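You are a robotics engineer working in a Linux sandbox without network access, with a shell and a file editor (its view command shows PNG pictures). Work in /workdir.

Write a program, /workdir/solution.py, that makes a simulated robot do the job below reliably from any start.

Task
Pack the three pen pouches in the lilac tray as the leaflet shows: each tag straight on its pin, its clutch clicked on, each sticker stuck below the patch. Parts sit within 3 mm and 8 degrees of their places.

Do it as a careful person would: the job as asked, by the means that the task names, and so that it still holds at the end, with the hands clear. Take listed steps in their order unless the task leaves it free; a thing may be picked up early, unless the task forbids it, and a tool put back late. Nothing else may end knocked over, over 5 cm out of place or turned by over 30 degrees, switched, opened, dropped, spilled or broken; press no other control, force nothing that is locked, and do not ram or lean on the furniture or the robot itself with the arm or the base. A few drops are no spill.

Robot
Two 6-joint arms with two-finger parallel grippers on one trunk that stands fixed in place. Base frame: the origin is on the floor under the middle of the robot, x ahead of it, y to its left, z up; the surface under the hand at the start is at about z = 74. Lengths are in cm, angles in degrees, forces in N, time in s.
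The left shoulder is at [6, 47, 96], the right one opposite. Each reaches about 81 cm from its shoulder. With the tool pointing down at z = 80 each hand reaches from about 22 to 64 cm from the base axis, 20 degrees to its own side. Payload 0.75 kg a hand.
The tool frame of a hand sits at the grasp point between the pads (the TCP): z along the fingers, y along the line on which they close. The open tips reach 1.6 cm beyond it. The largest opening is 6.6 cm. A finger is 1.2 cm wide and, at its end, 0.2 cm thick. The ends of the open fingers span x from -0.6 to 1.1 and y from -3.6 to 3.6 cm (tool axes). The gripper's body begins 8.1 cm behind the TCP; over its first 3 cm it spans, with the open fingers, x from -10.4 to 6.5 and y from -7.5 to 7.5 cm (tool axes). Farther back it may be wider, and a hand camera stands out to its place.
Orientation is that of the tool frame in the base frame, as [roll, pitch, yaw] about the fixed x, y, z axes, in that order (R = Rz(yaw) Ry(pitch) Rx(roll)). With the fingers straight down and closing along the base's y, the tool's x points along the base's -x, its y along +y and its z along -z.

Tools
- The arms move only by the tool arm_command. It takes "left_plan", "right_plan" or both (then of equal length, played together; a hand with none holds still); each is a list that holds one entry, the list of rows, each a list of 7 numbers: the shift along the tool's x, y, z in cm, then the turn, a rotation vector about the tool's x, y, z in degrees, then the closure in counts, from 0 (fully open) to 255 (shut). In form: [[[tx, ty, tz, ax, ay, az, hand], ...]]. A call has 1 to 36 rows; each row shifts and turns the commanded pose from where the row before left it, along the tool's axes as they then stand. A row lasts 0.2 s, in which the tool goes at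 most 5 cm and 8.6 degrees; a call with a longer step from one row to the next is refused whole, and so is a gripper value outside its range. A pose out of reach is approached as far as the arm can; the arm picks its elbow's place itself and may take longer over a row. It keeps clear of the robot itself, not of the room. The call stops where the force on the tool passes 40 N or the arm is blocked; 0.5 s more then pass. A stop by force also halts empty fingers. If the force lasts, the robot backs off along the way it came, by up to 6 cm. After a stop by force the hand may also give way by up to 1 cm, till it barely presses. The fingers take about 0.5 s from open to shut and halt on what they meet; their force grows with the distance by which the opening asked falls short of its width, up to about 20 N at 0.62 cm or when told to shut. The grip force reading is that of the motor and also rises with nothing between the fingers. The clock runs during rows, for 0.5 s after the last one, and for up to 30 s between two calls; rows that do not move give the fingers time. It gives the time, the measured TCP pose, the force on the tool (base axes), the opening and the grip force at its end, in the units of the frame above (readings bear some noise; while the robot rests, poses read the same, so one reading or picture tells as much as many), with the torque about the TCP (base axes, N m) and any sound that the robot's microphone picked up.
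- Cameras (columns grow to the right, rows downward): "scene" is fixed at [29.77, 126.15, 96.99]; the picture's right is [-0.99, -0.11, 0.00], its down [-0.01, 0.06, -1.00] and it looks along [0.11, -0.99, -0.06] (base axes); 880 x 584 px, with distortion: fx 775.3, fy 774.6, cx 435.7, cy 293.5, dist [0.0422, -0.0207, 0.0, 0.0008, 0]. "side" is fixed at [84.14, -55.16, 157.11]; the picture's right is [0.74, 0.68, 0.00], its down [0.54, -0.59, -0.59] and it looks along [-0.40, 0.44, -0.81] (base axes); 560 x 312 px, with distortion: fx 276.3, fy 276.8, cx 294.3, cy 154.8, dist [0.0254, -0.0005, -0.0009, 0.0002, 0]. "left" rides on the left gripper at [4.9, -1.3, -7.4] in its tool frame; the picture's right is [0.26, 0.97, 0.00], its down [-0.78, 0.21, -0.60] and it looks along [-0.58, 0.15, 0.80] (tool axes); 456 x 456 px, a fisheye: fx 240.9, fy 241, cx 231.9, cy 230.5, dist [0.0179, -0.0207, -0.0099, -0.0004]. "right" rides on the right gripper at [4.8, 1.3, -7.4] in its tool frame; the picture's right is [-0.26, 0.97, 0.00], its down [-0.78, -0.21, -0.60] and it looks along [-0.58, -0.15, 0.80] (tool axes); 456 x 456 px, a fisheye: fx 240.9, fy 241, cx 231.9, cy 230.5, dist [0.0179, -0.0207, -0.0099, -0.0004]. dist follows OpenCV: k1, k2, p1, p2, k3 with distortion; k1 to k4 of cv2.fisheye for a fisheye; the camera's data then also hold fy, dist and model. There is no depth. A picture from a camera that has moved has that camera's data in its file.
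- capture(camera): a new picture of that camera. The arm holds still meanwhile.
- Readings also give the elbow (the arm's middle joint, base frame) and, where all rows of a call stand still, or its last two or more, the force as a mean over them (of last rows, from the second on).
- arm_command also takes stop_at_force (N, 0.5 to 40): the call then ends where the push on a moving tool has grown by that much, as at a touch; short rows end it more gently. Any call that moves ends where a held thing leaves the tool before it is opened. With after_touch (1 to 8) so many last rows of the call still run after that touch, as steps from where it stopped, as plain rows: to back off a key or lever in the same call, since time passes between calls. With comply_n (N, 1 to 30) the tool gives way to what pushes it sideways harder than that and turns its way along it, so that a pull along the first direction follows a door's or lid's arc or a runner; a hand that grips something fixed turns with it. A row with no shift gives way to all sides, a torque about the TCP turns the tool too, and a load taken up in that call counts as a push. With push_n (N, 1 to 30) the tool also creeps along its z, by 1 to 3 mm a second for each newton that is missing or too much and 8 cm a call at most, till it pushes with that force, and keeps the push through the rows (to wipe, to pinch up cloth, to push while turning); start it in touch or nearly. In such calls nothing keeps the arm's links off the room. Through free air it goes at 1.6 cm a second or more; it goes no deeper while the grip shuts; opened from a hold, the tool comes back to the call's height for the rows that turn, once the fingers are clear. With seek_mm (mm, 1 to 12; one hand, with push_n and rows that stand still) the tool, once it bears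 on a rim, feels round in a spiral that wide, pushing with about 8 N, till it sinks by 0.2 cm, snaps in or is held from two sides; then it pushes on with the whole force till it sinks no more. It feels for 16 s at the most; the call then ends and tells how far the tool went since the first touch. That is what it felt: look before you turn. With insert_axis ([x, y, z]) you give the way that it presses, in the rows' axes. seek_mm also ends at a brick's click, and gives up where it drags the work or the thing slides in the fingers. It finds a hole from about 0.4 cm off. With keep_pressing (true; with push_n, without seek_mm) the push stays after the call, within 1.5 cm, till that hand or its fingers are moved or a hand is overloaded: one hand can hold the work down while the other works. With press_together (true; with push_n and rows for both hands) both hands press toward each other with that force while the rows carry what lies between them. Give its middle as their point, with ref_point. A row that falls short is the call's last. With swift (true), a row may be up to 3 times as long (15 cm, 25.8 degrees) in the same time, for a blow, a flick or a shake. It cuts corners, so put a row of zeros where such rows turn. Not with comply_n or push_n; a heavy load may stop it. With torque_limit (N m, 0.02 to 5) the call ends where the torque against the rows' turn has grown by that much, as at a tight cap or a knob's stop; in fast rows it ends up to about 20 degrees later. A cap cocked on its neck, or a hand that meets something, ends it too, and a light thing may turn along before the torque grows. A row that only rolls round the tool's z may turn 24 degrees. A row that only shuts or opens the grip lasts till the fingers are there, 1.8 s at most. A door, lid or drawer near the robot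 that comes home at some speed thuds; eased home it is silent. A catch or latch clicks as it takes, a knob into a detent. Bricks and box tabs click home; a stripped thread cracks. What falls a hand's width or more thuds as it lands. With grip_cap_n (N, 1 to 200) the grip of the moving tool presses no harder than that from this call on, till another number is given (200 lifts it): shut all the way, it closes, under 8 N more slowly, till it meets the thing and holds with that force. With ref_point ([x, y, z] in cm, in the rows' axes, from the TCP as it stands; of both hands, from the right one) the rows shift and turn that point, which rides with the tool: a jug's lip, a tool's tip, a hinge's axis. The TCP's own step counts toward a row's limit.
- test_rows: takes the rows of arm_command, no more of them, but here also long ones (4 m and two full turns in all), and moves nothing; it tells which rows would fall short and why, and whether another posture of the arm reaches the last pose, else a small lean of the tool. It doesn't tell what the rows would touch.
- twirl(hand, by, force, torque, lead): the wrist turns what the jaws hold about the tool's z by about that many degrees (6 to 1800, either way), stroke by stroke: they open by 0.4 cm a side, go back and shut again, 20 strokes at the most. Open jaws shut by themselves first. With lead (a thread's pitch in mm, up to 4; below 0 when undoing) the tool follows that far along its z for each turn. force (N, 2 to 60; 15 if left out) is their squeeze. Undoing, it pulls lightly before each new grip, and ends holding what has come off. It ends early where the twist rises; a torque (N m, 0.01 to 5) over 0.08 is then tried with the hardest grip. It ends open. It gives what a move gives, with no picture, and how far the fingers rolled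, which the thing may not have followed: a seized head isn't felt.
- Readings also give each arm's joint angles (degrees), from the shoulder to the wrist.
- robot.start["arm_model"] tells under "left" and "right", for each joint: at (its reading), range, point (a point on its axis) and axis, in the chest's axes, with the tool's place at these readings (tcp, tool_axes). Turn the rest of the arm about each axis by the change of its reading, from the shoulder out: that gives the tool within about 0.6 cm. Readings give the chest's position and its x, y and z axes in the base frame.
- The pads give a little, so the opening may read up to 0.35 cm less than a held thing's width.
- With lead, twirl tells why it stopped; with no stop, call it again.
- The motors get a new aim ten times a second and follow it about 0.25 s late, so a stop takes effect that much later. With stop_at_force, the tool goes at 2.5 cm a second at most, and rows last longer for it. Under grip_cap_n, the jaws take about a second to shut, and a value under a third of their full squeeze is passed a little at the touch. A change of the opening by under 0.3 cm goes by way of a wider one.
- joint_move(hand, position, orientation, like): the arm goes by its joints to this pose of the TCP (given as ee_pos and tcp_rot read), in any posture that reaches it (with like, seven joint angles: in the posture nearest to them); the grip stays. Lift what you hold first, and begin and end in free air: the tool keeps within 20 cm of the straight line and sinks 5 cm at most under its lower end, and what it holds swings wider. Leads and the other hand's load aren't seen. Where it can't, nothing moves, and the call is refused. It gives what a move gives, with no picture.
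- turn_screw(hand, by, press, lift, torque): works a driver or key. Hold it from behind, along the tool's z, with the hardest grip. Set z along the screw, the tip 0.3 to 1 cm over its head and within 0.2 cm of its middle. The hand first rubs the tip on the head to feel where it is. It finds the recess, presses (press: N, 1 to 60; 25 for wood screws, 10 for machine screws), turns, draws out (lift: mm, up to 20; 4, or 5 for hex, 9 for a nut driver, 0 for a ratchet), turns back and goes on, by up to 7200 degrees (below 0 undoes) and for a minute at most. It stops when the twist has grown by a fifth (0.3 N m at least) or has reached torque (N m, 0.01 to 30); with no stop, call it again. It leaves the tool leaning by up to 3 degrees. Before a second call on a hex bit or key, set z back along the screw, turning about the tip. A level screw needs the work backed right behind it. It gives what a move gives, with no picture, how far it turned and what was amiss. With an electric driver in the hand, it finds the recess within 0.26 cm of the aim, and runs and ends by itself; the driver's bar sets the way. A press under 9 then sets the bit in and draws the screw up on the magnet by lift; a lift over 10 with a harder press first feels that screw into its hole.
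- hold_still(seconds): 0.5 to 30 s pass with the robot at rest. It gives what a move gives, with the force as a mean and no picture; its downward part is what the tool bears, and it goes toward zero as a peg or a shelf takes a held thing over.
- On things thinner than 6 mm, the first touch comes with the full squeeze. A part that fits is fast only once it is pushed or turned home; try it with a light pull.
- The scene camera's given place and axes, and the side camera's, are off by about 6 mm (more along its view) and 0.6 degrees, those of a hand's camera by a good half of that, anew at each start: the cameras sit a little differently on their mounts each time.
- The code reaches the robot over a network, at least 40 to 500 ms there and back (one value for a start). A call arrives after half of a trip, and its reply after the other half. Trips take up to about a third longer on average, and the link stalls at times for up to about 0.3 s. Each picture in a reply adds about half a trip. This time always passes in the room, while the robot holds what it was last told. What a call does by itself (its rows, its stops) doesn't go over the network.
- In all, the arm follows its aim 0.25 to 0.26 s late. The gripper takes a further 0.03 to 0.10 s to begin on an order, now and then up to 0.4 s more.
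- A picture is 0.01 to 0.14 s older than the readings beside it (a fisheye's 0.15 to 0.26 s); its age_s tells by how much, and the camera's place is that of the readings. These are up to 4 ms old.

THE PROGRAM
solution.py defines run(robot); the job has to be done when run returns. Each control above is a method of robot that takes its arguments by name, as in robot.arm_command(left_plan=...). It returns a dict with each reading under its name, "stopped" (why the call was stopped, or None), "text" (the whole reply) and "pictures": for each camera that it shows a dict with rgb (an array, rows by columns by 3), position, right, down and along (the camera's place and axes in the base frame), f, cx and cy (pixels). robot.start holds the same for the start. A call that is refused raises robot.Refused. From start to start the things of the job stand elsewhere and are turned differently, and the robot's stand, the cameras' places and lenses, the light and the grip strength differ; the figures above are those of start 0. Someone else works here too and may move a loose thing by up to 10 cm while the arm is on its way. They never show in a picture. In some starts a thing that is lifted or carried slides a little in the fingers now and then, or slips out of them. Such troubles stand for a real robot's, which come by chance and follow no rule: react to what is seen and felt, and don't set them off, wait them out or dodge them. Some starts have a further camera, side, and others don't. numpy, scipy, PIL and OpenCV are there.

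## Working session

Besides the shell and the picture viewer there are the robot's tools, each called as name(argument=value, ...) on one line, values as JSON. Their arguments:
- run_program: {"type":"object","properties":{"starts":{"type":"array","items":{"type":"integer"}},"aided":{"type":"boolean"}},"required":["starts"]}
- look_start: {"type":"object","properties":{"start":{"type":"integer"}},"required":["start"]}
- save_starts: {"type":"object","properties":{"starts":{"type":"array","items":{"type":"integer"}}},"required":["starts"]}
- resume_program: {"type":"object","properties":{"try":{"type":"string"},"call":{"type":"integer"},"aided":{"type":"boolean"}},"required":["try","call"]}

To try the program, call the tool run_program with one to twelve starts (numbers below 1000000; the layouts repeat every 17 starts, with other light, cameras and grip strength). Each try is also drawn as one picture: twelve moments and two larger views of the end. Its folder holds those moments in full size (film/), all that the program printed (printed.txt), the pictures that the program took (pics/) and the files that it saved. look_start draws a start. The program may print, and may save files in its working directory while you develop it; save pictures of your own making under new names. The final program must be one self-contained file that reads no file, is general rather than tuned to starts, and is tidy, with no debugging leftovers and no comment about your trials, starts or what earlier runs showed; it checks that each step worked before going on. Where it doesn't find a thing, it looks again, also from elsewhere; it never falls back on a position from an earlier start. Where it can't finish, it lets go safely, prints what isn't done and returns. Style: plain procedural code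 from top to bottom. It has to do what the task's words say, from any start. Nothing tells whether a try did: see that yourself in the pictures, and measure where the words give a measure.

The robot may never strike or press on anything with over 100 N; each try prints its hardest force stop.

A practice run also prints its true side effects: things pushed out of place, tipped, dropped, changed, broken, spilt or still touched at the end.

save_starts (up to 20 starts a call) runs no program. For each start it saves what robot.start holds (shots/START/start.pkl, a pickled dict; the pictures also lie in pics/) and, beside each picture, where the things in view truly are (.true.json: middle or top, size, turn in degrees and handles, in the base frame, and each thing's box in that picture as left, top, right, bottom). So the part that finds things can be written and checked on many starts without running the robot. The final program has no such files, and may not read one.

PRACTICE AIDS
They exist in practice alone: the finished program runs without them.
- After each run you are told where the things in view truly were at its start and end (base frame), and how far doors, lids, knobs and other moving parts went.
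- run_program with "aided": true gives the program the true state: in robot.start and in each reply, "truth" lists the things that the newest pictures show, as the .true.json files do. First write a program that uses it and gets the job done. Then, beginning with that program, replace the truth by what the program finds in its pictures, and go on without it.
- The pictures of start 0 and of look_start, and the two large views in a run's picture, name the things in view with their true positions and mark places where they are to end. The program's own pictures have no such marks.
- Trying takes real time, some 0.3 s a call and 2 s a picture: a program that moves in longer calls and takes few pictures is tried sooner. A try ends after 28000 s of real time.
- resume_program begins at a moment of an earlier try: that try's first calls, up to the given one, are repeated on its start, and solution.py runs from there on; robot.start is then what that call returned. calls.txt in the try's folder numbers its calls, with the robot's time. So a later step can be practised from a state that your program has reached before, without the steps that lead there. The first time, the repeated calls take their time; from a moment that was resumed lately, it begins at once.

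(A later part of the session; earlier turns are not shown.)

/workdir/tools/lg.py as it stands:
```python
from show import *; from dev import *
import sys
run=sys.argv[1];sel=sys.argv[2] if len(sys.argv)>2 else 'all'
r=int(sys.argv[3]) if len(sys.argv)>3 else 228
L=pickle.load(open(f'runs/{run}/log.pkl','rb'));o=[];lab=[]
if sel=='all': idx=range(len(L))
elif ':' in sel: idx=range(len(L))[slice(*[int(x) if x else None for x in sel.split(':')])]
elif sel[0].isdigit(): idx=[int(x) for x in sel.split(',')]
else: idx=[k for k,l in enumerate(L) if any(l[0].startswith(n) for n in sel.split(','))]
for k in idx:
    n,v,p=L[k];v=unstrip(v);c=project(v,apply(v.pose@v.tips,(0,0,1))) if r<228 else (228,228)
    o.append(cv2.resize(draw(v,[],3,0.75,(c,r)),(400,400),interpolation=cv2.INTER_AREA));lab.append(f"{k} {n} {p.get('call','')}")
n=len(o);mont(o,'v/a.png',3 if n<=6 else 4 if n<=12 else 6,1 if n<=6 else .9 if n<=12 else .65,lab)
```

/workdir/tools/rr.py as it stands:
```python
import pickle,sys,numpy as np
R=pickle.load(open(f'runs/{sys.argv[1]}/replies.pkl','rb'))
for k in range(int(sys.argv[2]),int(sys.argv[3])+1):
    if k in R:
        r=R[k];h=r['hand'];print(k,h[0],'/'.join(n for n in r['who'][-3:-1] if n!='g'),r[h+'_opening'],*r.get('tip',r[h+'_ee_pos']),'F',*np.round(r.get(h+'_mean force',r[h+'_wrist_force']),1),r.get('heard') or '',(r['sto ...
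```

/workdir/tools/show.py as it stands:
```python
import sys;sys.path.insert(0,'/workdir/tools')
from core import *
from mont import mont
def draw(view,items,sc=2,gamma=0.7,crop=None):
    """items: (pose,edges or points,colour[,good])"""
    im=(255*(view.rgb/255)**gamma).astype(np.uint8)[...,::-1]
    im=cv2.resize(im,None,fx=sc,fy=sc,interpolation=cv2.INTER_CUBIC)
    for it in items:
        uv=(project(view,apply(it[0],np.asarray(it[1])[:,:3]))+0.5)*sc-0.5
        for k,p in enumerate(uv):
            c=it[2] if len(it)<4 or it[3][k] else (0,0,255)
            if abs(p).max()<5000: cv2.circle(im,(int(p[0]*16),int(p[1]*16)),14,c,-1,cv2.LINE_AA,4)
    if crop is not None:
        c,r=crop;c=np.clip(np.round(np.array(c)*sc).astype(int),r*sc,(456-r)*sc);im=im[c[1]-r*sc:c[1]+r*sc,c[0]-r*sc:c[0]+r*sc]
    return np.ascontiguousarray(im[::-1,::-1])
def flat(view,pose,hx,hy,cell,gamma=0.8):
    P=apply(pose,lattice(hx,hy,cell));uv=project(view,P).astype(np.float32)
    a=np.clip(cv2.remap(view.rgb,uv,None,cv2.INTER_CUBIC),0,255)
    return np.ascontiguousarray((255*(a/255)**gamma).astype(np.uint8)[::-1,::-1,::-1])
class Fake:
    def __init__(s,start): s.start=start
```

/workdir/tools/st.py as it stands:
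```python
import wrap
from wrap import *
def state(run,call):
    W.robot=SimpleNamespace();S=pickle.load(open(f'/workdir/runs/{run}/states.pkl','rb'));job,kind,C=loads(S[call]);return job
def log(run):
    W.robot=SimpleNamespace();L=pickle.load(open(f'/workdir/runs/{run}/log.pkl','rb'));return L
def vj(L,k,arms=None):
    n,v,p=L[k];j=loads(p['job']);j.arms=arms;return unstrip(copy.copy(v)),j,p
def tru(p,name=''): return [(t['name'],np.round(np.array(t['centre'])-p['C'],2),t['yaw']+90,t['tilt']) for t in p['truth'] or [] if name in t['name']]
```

View /workdir/v/a.png

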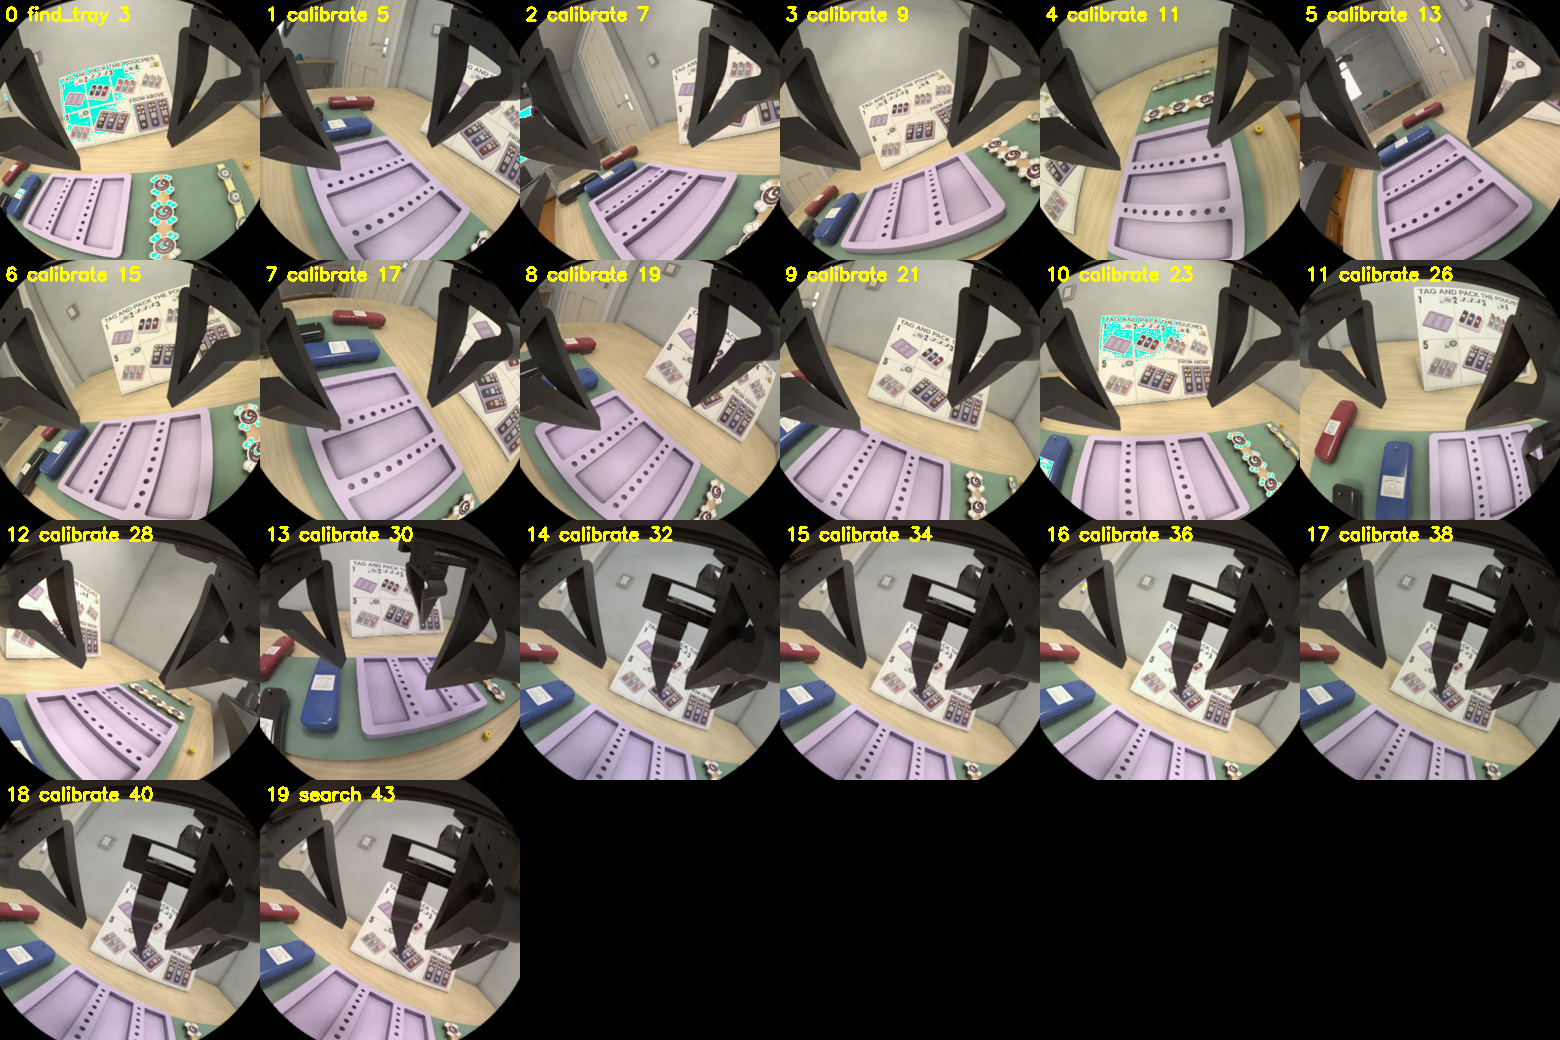

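```bash
cd /workdir/tools; cat > t46.py <<'E'
from st import *
R=pickle.load(open('/workdir/runs/053_start209/replies.pkl','rb'))
for n in sorted(R)[:24]+[57,59,61,63,65]:
    r=R[n];h=r['hand'];print(n,h[0],r[h+'_joint angles'],r[h+'_ee_pos'],r[h+'_tcp_rot'],r[h+'_elbow'],r['stopped'] or '')
d=pickle.load(open('/workdir/shots/5/start.pkl','rb'));print(d['arm_model']['right']['range'])
E
python3 t46.py | cut -c1-420
```

```text
1 l [-0.2, -25.9, 0.0, 125.9, 0.4, 77.5, -0.2] [28.68, 46.95, 100.42] [-179.6, 2.5, -179.9] [-1.9, 47.01, 125.62] 
2 r [49.8, 8.2, 0.0, 104.2, -16.4, 45.0, 38.8] [38.63, -14.58, 95.48] [178.6, 26.3, -160.1] [12.64, -39.06, 124.86] 
4 r [60.4, 33.4, 0.0, 77.1, -21.1, 50.5, -1.3] [38.68, -0.64, 89.32] [-159.0, 16.1, -104.5] [16.39, -28.33, 117.62] 
6 r [36.7, 21.0, 0.0, 110.4, 75.0, 31.7, -87.4] [39.84, -9.15, 88.71] [162.0, 45.6, -124.9] [19.15, -37.23, 121.64] 
8 r [70.5, 21.9, 0.0, 109.2, -80.0, 34.1, 125.2] [33.22, -3.04, 89.56] [160.8, 49.2, -178.9] [11.73, -31.23, 121.86] 
10 r [65.6, 66.2, 0.0, 16.0, -27.2, 96.3, 134.1] [38.96, 3.71, 88.96] [158.9, 17.4, 104.8] [18.46, -19.46, 102.62] 
12 r [35.2, 47.0, 0.0, 56.7, 34.3, 73.5, -55.9] [46.26, -5.38, 88.26] [159.8, 27.0, -103.1] [27.3, -32.01, 112.21] 
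14 r [48.7, 23.7, 0.0, 97.8, 16.3, 26.0, 2.2] [39.81, -4.82, 88.89] [162.6, 29.9, -150.9] [17.62, -34.07, 120.86] 
16 r [63.0, 65.9, 0.0, 13.0, -22.2, 97.4, -15.1] [40.04, 3.31, 90.09] [-157.8, -1.3, -105.8] [19.42, -20.5, 103.17] 
18 r [65.9, 66.3, 0.0, 8.1, -31.2, 100.9, 6.1] [39.65, 3.32, 93.5] [-150.6, 9.3, -125.1] [18.3, -19.59, 102.52] stopped in row 8 (right hand): the force on the tool passed its limit at 40 N (the readings are from after the stop); the commanded pose is now the measured one
20 r [67.0, 66.1, 0.0, 10.8, -38.3, 100.0, 28.1] [40.34, 2.74, 93.66] [-148.3, 21.4, -142.9] [17.74, -19.44, 102.83] stopped in row 7 (right hand): the arm was blocked; the commanded pose is now the measured one
22 r [65.0, 67.4, 0.0, 9.6, -33.2, 100.8, 52.7] [40.79, 2.19, 91.98] [-162.3, 27.8, -170.3] [18.69, -19.79, 102.07] stopped in row 8 (right hand): the arm was blocked; the commanded pose is now the measured one
24 r [63.9, 66.0, 0.0, 11.4, -31.1, 98.4, 48.4] [41.55, 2.35, 92.17] [-162.9, 26.1, -166.4] [18.91, -20.14, 102.78] stopped in row 8 (right hand): the arm was blocked; the commanded pose is now the measured one
25 l [41.9, 25.8, 0.0, 78.1, -8.2, 65.7, 27.3] [45.84, 14.74, 93.71] [177.5, 12.8, 162.5] [20.03, 34.92, 120.35] 
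27 l [31.2, 17.8, 0.0, 116.9, 80.6, 32.3, -96.9] [40.68, 13.69, 88.52] [-163.7, 46.9, 126.3] [18.86, 39.41, 122.86] 
29 l [57.6, 9.6, 0.0, 117.7, -24.0, 29.9, 47.9] [32.5, 12.88, 88.68] [-178.3, 27.4, 152.3] [11.83, 37.98, 124.75] 
31 l [66.7, 16.3, 0.0, 115.7, -84.8, 38.1, 136.7] [36.01, 8.34, 91.7] [-152.8, 50.4, -164.6] [11.48, 34.2, 123.26] 
33 l [66.8, 16.5, 0.0, 115.3, -84.1, 38.5, 136.7] [36.04, 8.29, 91.72] [-152.4, 50.1, -163.7] [11.66, 33.81, 123.08] 
35 l [66.8, 16.5, 0.0, 115.2, -84.1, 38.5, 136.7] [36.06, 8.28, 91.73] [-152.4, 50.1, -163.6] [11.66, 33.81, 123.08] 
37 l [66.8, 16.5, 0.0, 115.2, -84.1, 38.5, 136.7] [36.07, 8.26, 91.75] [-152.3, 50.1, -163.6] [11.66, 33.81, 123.08] 
39 l [66.8, 16.6, 0.0, 115.1, -84.1, 38.6, 136.7] [36.09, 8.25, 91.77] [-152.3, 50.1, -163.5] [11.66, 33.81, 123.08] 
41 l [66.8, 16.6, 0.0, 115.1, -84.1, 38.6, 136.7] [36.1, 8.23, 91.78] [-152.3, 50.1, -163.5] [11.66, 33.81, 123.08] 
42 l [66.8, 16.6, 0.0, 115.1, -84.1, 38.6, 136.7] [36.1, 8.22, 91.79] [-152.2, 50.1, -163.4] [11.66, 33.81, 123.08] 
44 l [66.8, 16.6, 0.0, 115.0, -84.1, 38.6, 136.7] [36.13, 8.2, 91.81] [-152.2, 50.1, -163.4] [11.64, 34.22, 123.04] 
57 r [55.4, 65.7, 0.0, 12.8, -2.5, 109.6, 50.8] [38.67, -1.06, 89.06] [-172.1, -3.1, -176.3] [23.02, -22.68, 102.68] stopped in row 9 (right hand): the arm was blocked (hand on the other arm); the commanded pose is now the measured one
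59 r [55.6, 66.6, 0.0, 12.6, -2.6, 111.8, 50.3] [38.13, -1.64, 88.46] [-169.9, -5.0, -175.9] [22.92, -22.23, 102.21] stopped in row 3 (right hand): the force on the tool passed its limit at 40 N (the readings are from after the stop) (hand on the other arm); the commanded pose is now the measured one
61 r [55.9, 65.8, 0.0, 12.6, -2.8, 114.5, 41.1] [37.42, -2.17, 89.46] [-169.4, -7.8, -166.8] [22.63, -22.15, 103.06] stopped in row 6 (right hand): the arm was blocked (hand on the other arm); the commanded pose is now the measured one
63 r [56.5, 64.9, 0.0, 13.5, -2.9, 119.6, 41.0] [35.96, -3.37, 90.33] [-165.8, -11.6, -167.1] [22.49, -22.0, 103.27] stopped in row 6 (right hand): the arm was blocked (hand on the other arm); the commanded pose is now the measured one
65 r [56.8, 66.3, 0.0, 13.1, -3.3, 124.3, 40.9] [34.9, -4.56, 89.87] [-161.6, -15.4, -168.0] [22.23, -21.8, 102.35] stopped in row 4 (right hand): the force on the tool passed its limit at 40 N (the readings are from after the stop) (hand on the other arm); the commanded pose is now the measured one
[[-175.0, 175.0], [-104.0, 70.0], [0.0, 0.0], [2.0, 178.0], [-175.0, 175.0], [-105.0, 126.0], [-175.0, 175.0]]
```

View /workdir/runs/053_start209/film.png

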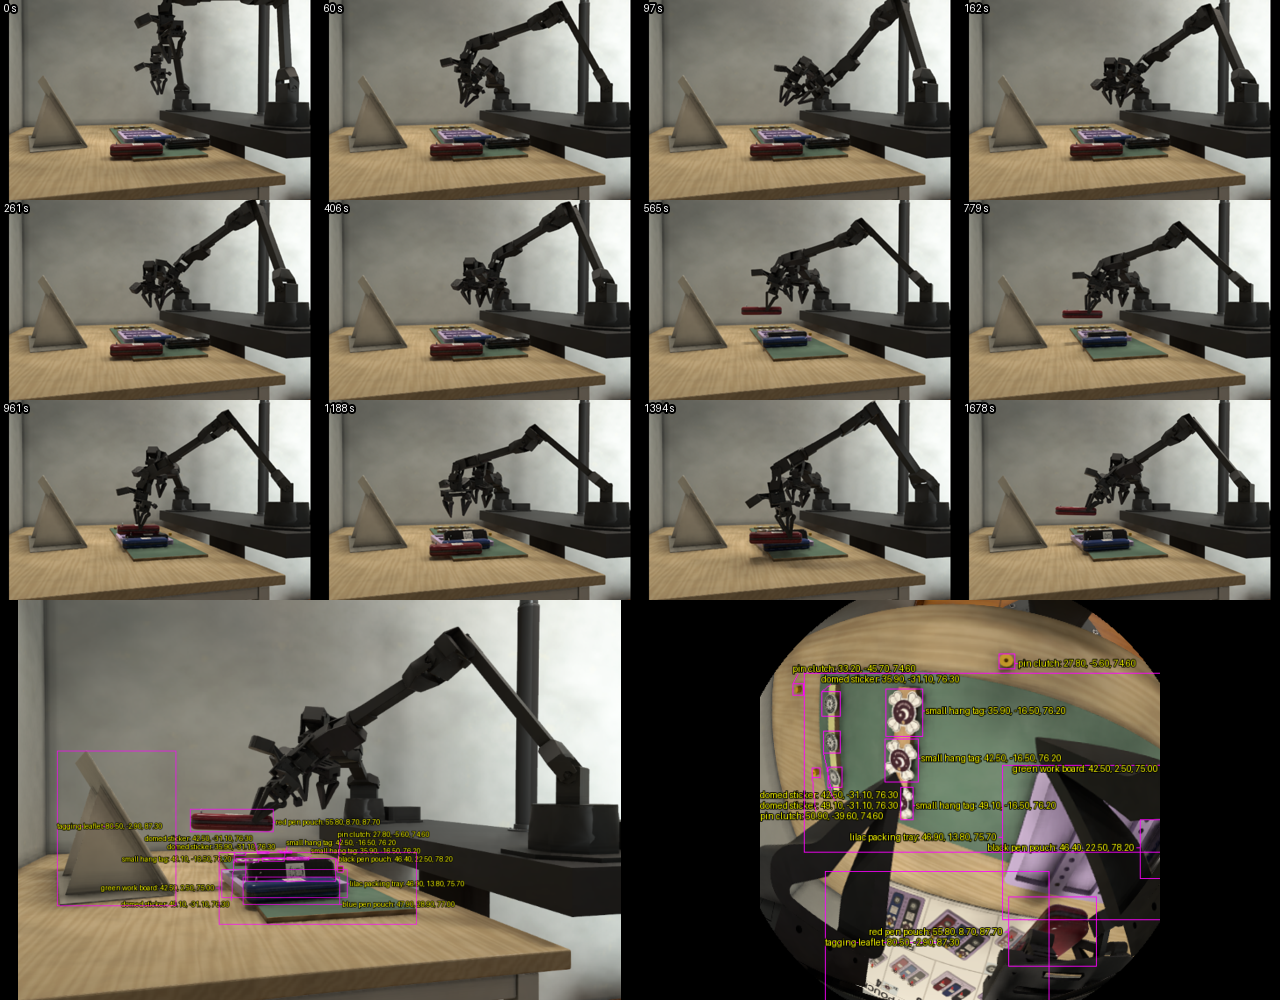

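```bash
cd /workdir; ls runs/053_start209; sed -n 29,36p runs/053_start209/calls.txt | cut -c1-300; cd tools; python3 - <<'E'
from st import *
R=pickle.load(open('/workdir/runs/053_start209/replies.pkl','rb'))
print(R[33])
job=state('053_start209',88);a=job.arms['right'];print(a.bend/DEG,a.upper,a.fore)
E
cd ..; awk '$1>=137 && $1<=200' runs/053_start206/trace.txt | cut -c1-200;  python3 tools/rr.py 053_start206 144 152 | cut -c1-200; python3 tools/lg.py 053_start206 34:46
```

```text
calls.txt
film
film.png
log.pkl
pics
printed.txt
replies.pkl
solution.py
states.pkl
trace.txt
29 69.5 s arm_command
30 69.5 s capture
31 73.7 s arm_command
32 73.8 s capture
33 75.0 s arm_command
34 75.1 s capture
35 76.3 s arm_command
36 76.3 s capture
{'stopped': None, 'time_s': 75.0, 'left_ee_pos': [36.04, 8.29, 91.72], 'left_tcp_rot': [-152.4, 50.1, -163.7], 'left_wrist_force': [-5.3, 14.5, 0.3], 'left_wrist_torque': [-0.12, -0.15, -0.41], 'left_opening': 6.51, 'left_finger_force': 0.0, 'left_joint angles': [66.8, 16.5, 0.0, 115.3, -84.1, 38.5, 136.7], 'left_elbow': [11.66, 33.81, 123.08], 'left hand out of reach, approached as far as the arm can': 'row 2 (row 2: the arm would meet the other arm; short by 0.6 cm and 3.0 degrees)', 'right_ee_pos': [43.0, 1.92, 91.37], 'right_tcp_rot': [-163.2, 27.2, -167.8], 'right_wrist_force': [1.2, -5.1, -2.0], 'right_wrist_torque': [0.19, 0.53, 0.34], 'right_opening': 6.63, 'right_finger_force': 0.1, 'right_joint angles': [62.7, 67.6, 0.0, 10.1, -31.7, 97.3, 49.0], 'right_elbow': [19.84, -20.14, 102.04], "left joints allow a turn about the tool's z of": [0.0, -30.0], 'chest position': [0.02, -0.01, 95.99], 'chest axes': [[1.0, 0.0, 0.0], [0.0, 1.0, 0.0], [0.0, 0.0, 1.0]], 'stops so far': '4, the hardest at 40 N', 'who': ['g', 'calibrate', 'travel',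 'go', 'follow'], 'hand': 'left', 'tip': array([-5.17,  5.84, 14.67])}
11.233351863653054 30.58387483625971 29.99858163313726
137  tray (0.01,0.02,0.01 y-0 t0)
137  CHECK v33 pouch blue True (-0.12,-0.04,0.02 y-0 t0) T(-0.1,0.0,0.9 y0 t0)
137 MOVE pouch left 1 (-11.38,25.97,1.65 y-176 t0) y-176p10 > black y-0p10
140  seen v34 True (-11.41,25.91,1.64 y-176 t0) T(-11.3,26.0,0.5 y-176 t0)
143  home True [ 0.04 -0.03  0.14] 2c drag 3.3
145  reached True [ 0.05 -0.09  0.13] F -0.3
147  picked (0.01,0.00,-0.05 y0 t0) 5.11
148   !! stopped in row 19 (left hand): the held thing left the tool; the commanded  None ['travel', 'go', 'follow']
150  FORGET pouch
173 search red(0,-8) blue(-0,-0)
173 MOVE pouch none
197 search red(0,-8) blue(-0,-0)
197 MOVE pouch none
144 l reach_down/sink_to 6.59 -11.34 25.82 0.89 F 1.5 0.4 3.1  
145 l reach_down/sink_to 6.59 -11.35 25.82 0.37 F 1.4 0.2 3.0  
146 l pick 5.11 -11.39 25.87 0.29 F 0.8 0.9 4.0  
147 l rise/go 5.11 -11.38 25.8 2.92 F 2.1 0.2 -6.2  
148 l travel/go 2.46 -3.76 19.59 10.86 F 10.2 -7.3 -1.1  stopped in row 19 (left hand): the held thing left the tool;
149 l carry_out/let_go 6.55 -3.87 19.61 10.88 F 5.2 -4.0 -2.2  
150 l rise/go 6.55 -3.83 19.45 13.84 F 1.1 -0.3 -5.4  
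151 l travel/go 6.55 -3.75 19.62 11.09 F 0.0 -1.0 3.4  
```

View /workdir/v/a.png

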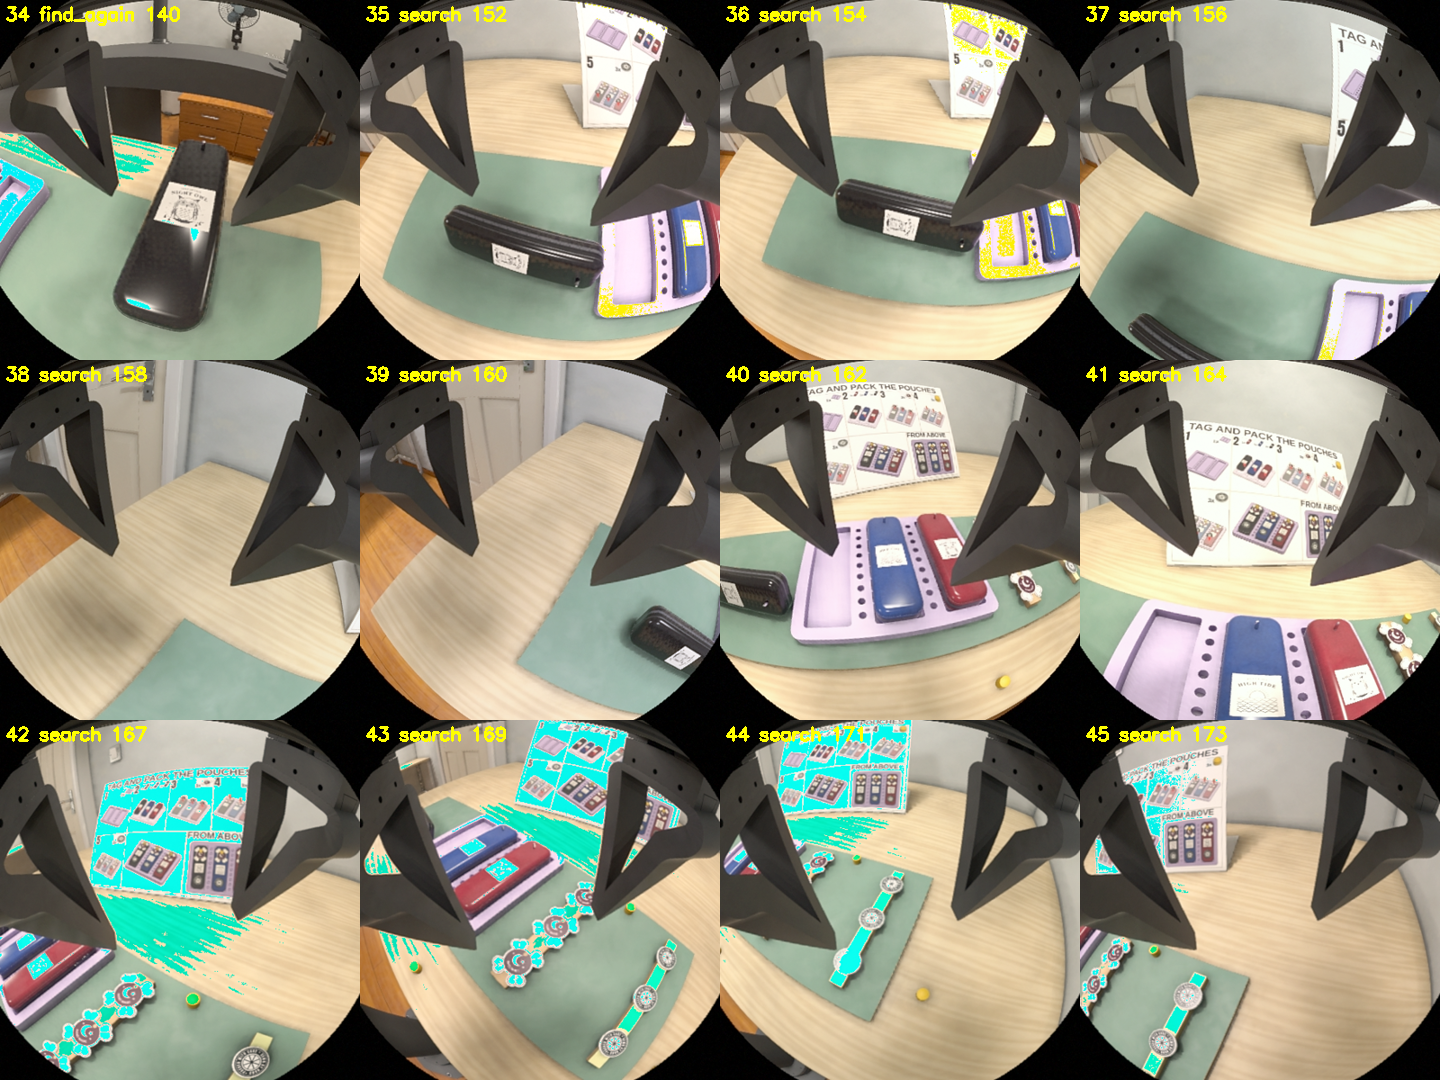

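```bash
cd /workdir
cd tools; python3 - <<'E'
import pickle,glob
for f in sorted(glob.glob('/workdir/runs/0[45]*/replies.pkl')):
    R=pickle.load(open(f,'rb'));run=f.split('/')[-2]
    s=[(n,r['who'][-4:],v[:90]) for n,r in R.items() for k,v in r.items() if 'out of reach' in k]
    mn=min(r[r['hand']+'_joint angles'][3] for r in R.values()) if R else 0
    mx=max(r[r['hand']+'_joint angles'][1] for r in R.values()) if R else 0
    print(run,len(R),'min j3',mn,'max j2',mx,len(s),s[:2] if run!='053_start209' else '')
print({k for f in glob.glob('/workdir/runs/05*/replies.pkl') for r in pickle.load(open(f,'rb')).values() for k in r})
E
```

```text
040_start19 170 min j3 44.0 max j2 61.6 0 []
041_start19 563 min j3 23.0 max j2 66.3 0 []
041_start23 462 min j3 13.7 max j2 66.0 0 []
042_start19 195 min j3 45.2 max j2 58.3 0 []
043_start19 213 min j3 66.1 max j2 39.7 0 []
044_start36 325 min j3 28.4 max j2 67.4 0 []
044_start39 455 min j3 29.8 max j2 66.9 159 [(299, ['find_again', 'travel', 'go', 'follow'], "row 18 (row 18: the arm would meet the robot's body; short by 1.3 cm and 0.0 degrees)"), (309, ['find_again', 'travel', 'go', 'follow'], "row 16 (row 16: the arm would meet the robot's body; short by 1.3 cm and 0.0 degrees)")]
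044_start44 207 min j3 34.4 max j2 60.1 0 []
044_start46 1012 min j3 29.0 max j2 67.8 493 [(375, ['g', 'lower', 'sink_to', 'slide'], "row 1 (row 1: the arm would meet the robot's body; short by 0.4 cm and 0.0 degrees)"), (376, ['g', 'lower', 'sink_to', 'slide'], "row 1 (row 1: the arm would meet the robot's body; short by 0.4 cm and 0.0 degrees)")]
047_start38 511 min j3 34.4 max j2 68.0 0 []
047_start39 528 min j3 30.3 max j2 66.0 0 []
047_start61 465 min j3 32.3 max j2 59.5 0 []
047_start63 484 min j3 27.6 max j2 67.5 0 []
049_start61 572 min j3 85.6 max j2 37.3 0 []
050_start61 712 min j3 85.6 max j2 37.3 0 []
051_start105 738 min j3 28.2 max j2 63.1 0 []
051_start113 660 min j3 25.1 max j2 66.2 0 []
052_start105 201 min j3 18.0 max j2 68.0 0 []
053_start204 424 min j3 14.0 max j2 72.2 0 []
053_start205 989 min j3 28.2 max j2 70.1 0 []
053_start206 490 min j3 30.4 max j2 64.0 0 []
053_start207 429 min j3 35.5 max j2 63.3 0 []
053_start208 621 min j3 30.2 max j2 66.4 0 []
053_start209 897 min j3 7.1 max j2 67.4 510 
{'stopped in row 8 (left hand)', 'who', "left joints allow a turn about the tool's z of", 'the right forearm leant on something, up to 6 N', "right joints allow a turn about the tool's z of", 'right_ee_pos', 'hand', 'stopped in row 9 (right hand)', 'left_wrist_torque', 'right_mean force', 'the right forearm leant on something, up to 4 N', 'stopped in row 10 (left hand)', 'left_mean force', 'stopped in row 1 (right hand)', 'right_wrist_force', 'left_ee_pos', 'right_opening', 'time_s', 'stopped in row 5 (right hand)', 'left_elbow', 'chest position', 'the right wrist leant on something, up to 5 N', 'the left wrist leant on something, up to 4 N', 'the right wrist leant on something, up to 18 N', 'left hand out of reach, approached as far as the arm can', 'tip',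 'stopped in row 6 (right hand)', 'stopped in row 3 (right hand)', 'left_wrist_force', 'the right forearm leant on something, up to 8 N', 'the right forearm leant on something, up to 37 N', 'hardest press of base, trunk or arm so far', 'stopped in row 4 (right hand)', 'left_finger_force', 'the right forearm leant on something, up to 9 N', 'heard', 'stopped in row 23 (left hand)', 'stopped in row 11 (right hand)', 'stopped in row 8 (right hand)', 'stopped in row 5 (left hand)', 'right_joint angles', 'left_tcp_rot', 'left_joint angles', 'stopped', 'right_elbow', 'right hand out of reach, approached as far as the arm can', 'chest axes', 'stopped in row 7 (right hand)', 'left_opening', 'right_finger_force', 'right_tcp_rot', 'stops so far', 'the left wrist leant on something, up to 10 N', 'stopped in row 2 (right hand)', 'stopped in row 19 (left hand)', 'right_wrist_torque', 'stopped in row 4 (left hand)', 'the right forearm leant on something, up to 5 N', 'stopped in row 6 (left hand)'}
```

```bash
cd /workdir/tools; python3 - <<'E'
import pickle,glob
for f in sorted(glob.glob('/workdir/runs/0[45]*/replies.pkl')):
    R=pickle.load(open(f,'rb'));run=f.split('/')[-2]
    if run=='053_start209' or run<'047': continue
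    for n,r in R.items():
        j=r[r['hand']+'_joint angles']
        if j[3]<26 or j[1]>68.5 or any('leant' in k for k in r): print(run,n,r['who'][-4:],j,[k for k in r if 'leant' in k])
E
```

```text
051_start113 29 ['calibrate', 'travel', 'go', 'follow'] [53.1, 58.2, 0.0, 25.1, -13.6, 83.3, 103.5] []
052_start105 374 ['deliver', 'travel', 'go', 'follow'] [46.7, 66.4, 0.0, 25.9, -0.6, 64.4, -4.5] []
052_start105 375 ['do_step', 'carry_out', 'deliver', 'set_fingers'] [46.7, 66.6, 0.0, 24.2, -0.4, 65.5, -4.5] []
052_start105 376 ['do_step', 'carry_out', 'let_go', 'set_fingers'] [46.7, 66.7, 0.0, 24.1, -0.4, 65.5, -4.5] []
052_start105 377 ['let_go', 'rise', 'go', 'follow'] [47.1, 68.0, 0.0, 18.0, -1.2, 70.3, -4.0] []
053_start204 8 ['calibrate', 'travel', 'go', 'follow'] [68.5, 72.2, 0.0, 14.0, -46.9, 118.4, 93.0] []
053_start204 12 ['calibrate', 'travel', 'go', 'follow'] [32.9, 63.1, 0.0, 19.6, 14.2, 112.2, -35.0] []
053_start205 111 ['reach_down', 'g', 'home_in', 'slide'] [64.1, 69.4, 0.0, 28.3, -30.7, 71.8, 71.7] []
053_start205 112 ['g', 'home_in', 'sink_to', 'slide'] [64.1, 69.9, 0.0, 28.2, -30.7, 71.5, 71.9] []
053_start205 113 ['reach_down', 'g', 'home_in', 'slide'] [63.4, 68.8, 0.0, 32.3, -31.0, 69.5, 72.4] []
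053_start205 114 ['reach_down', 'g', 'home_in', 'slide'] [63.4, 68.6, 0.0, 29.2, -30.6, 71.2, 71.3] []
053_start205 115 ['g', 'home_in', 'sink_to', 'slide'] [63.4, 68.9, 0.0, 29.6, -30.8, 70.5, 71.7] []
053_start205 116 ['g', 'home_in', 'sink_to', 'slide'] [63.4, 69.4, 0.0, 29.8, -30.8, 70.2, 71.9] []
053_start205 117 ['g', 'reach_down', 'sink_to', 'slide'] [63.4, 70.1, 0.0, 29.7, -30.9, 70.1, 72.0] []
053_start205 118 ['carry_out', 'g', 'pick', 'set_fingers'] [63.3, 70.1, 0.0, 29.8, -30.8, 69.8, 72.1] []
```

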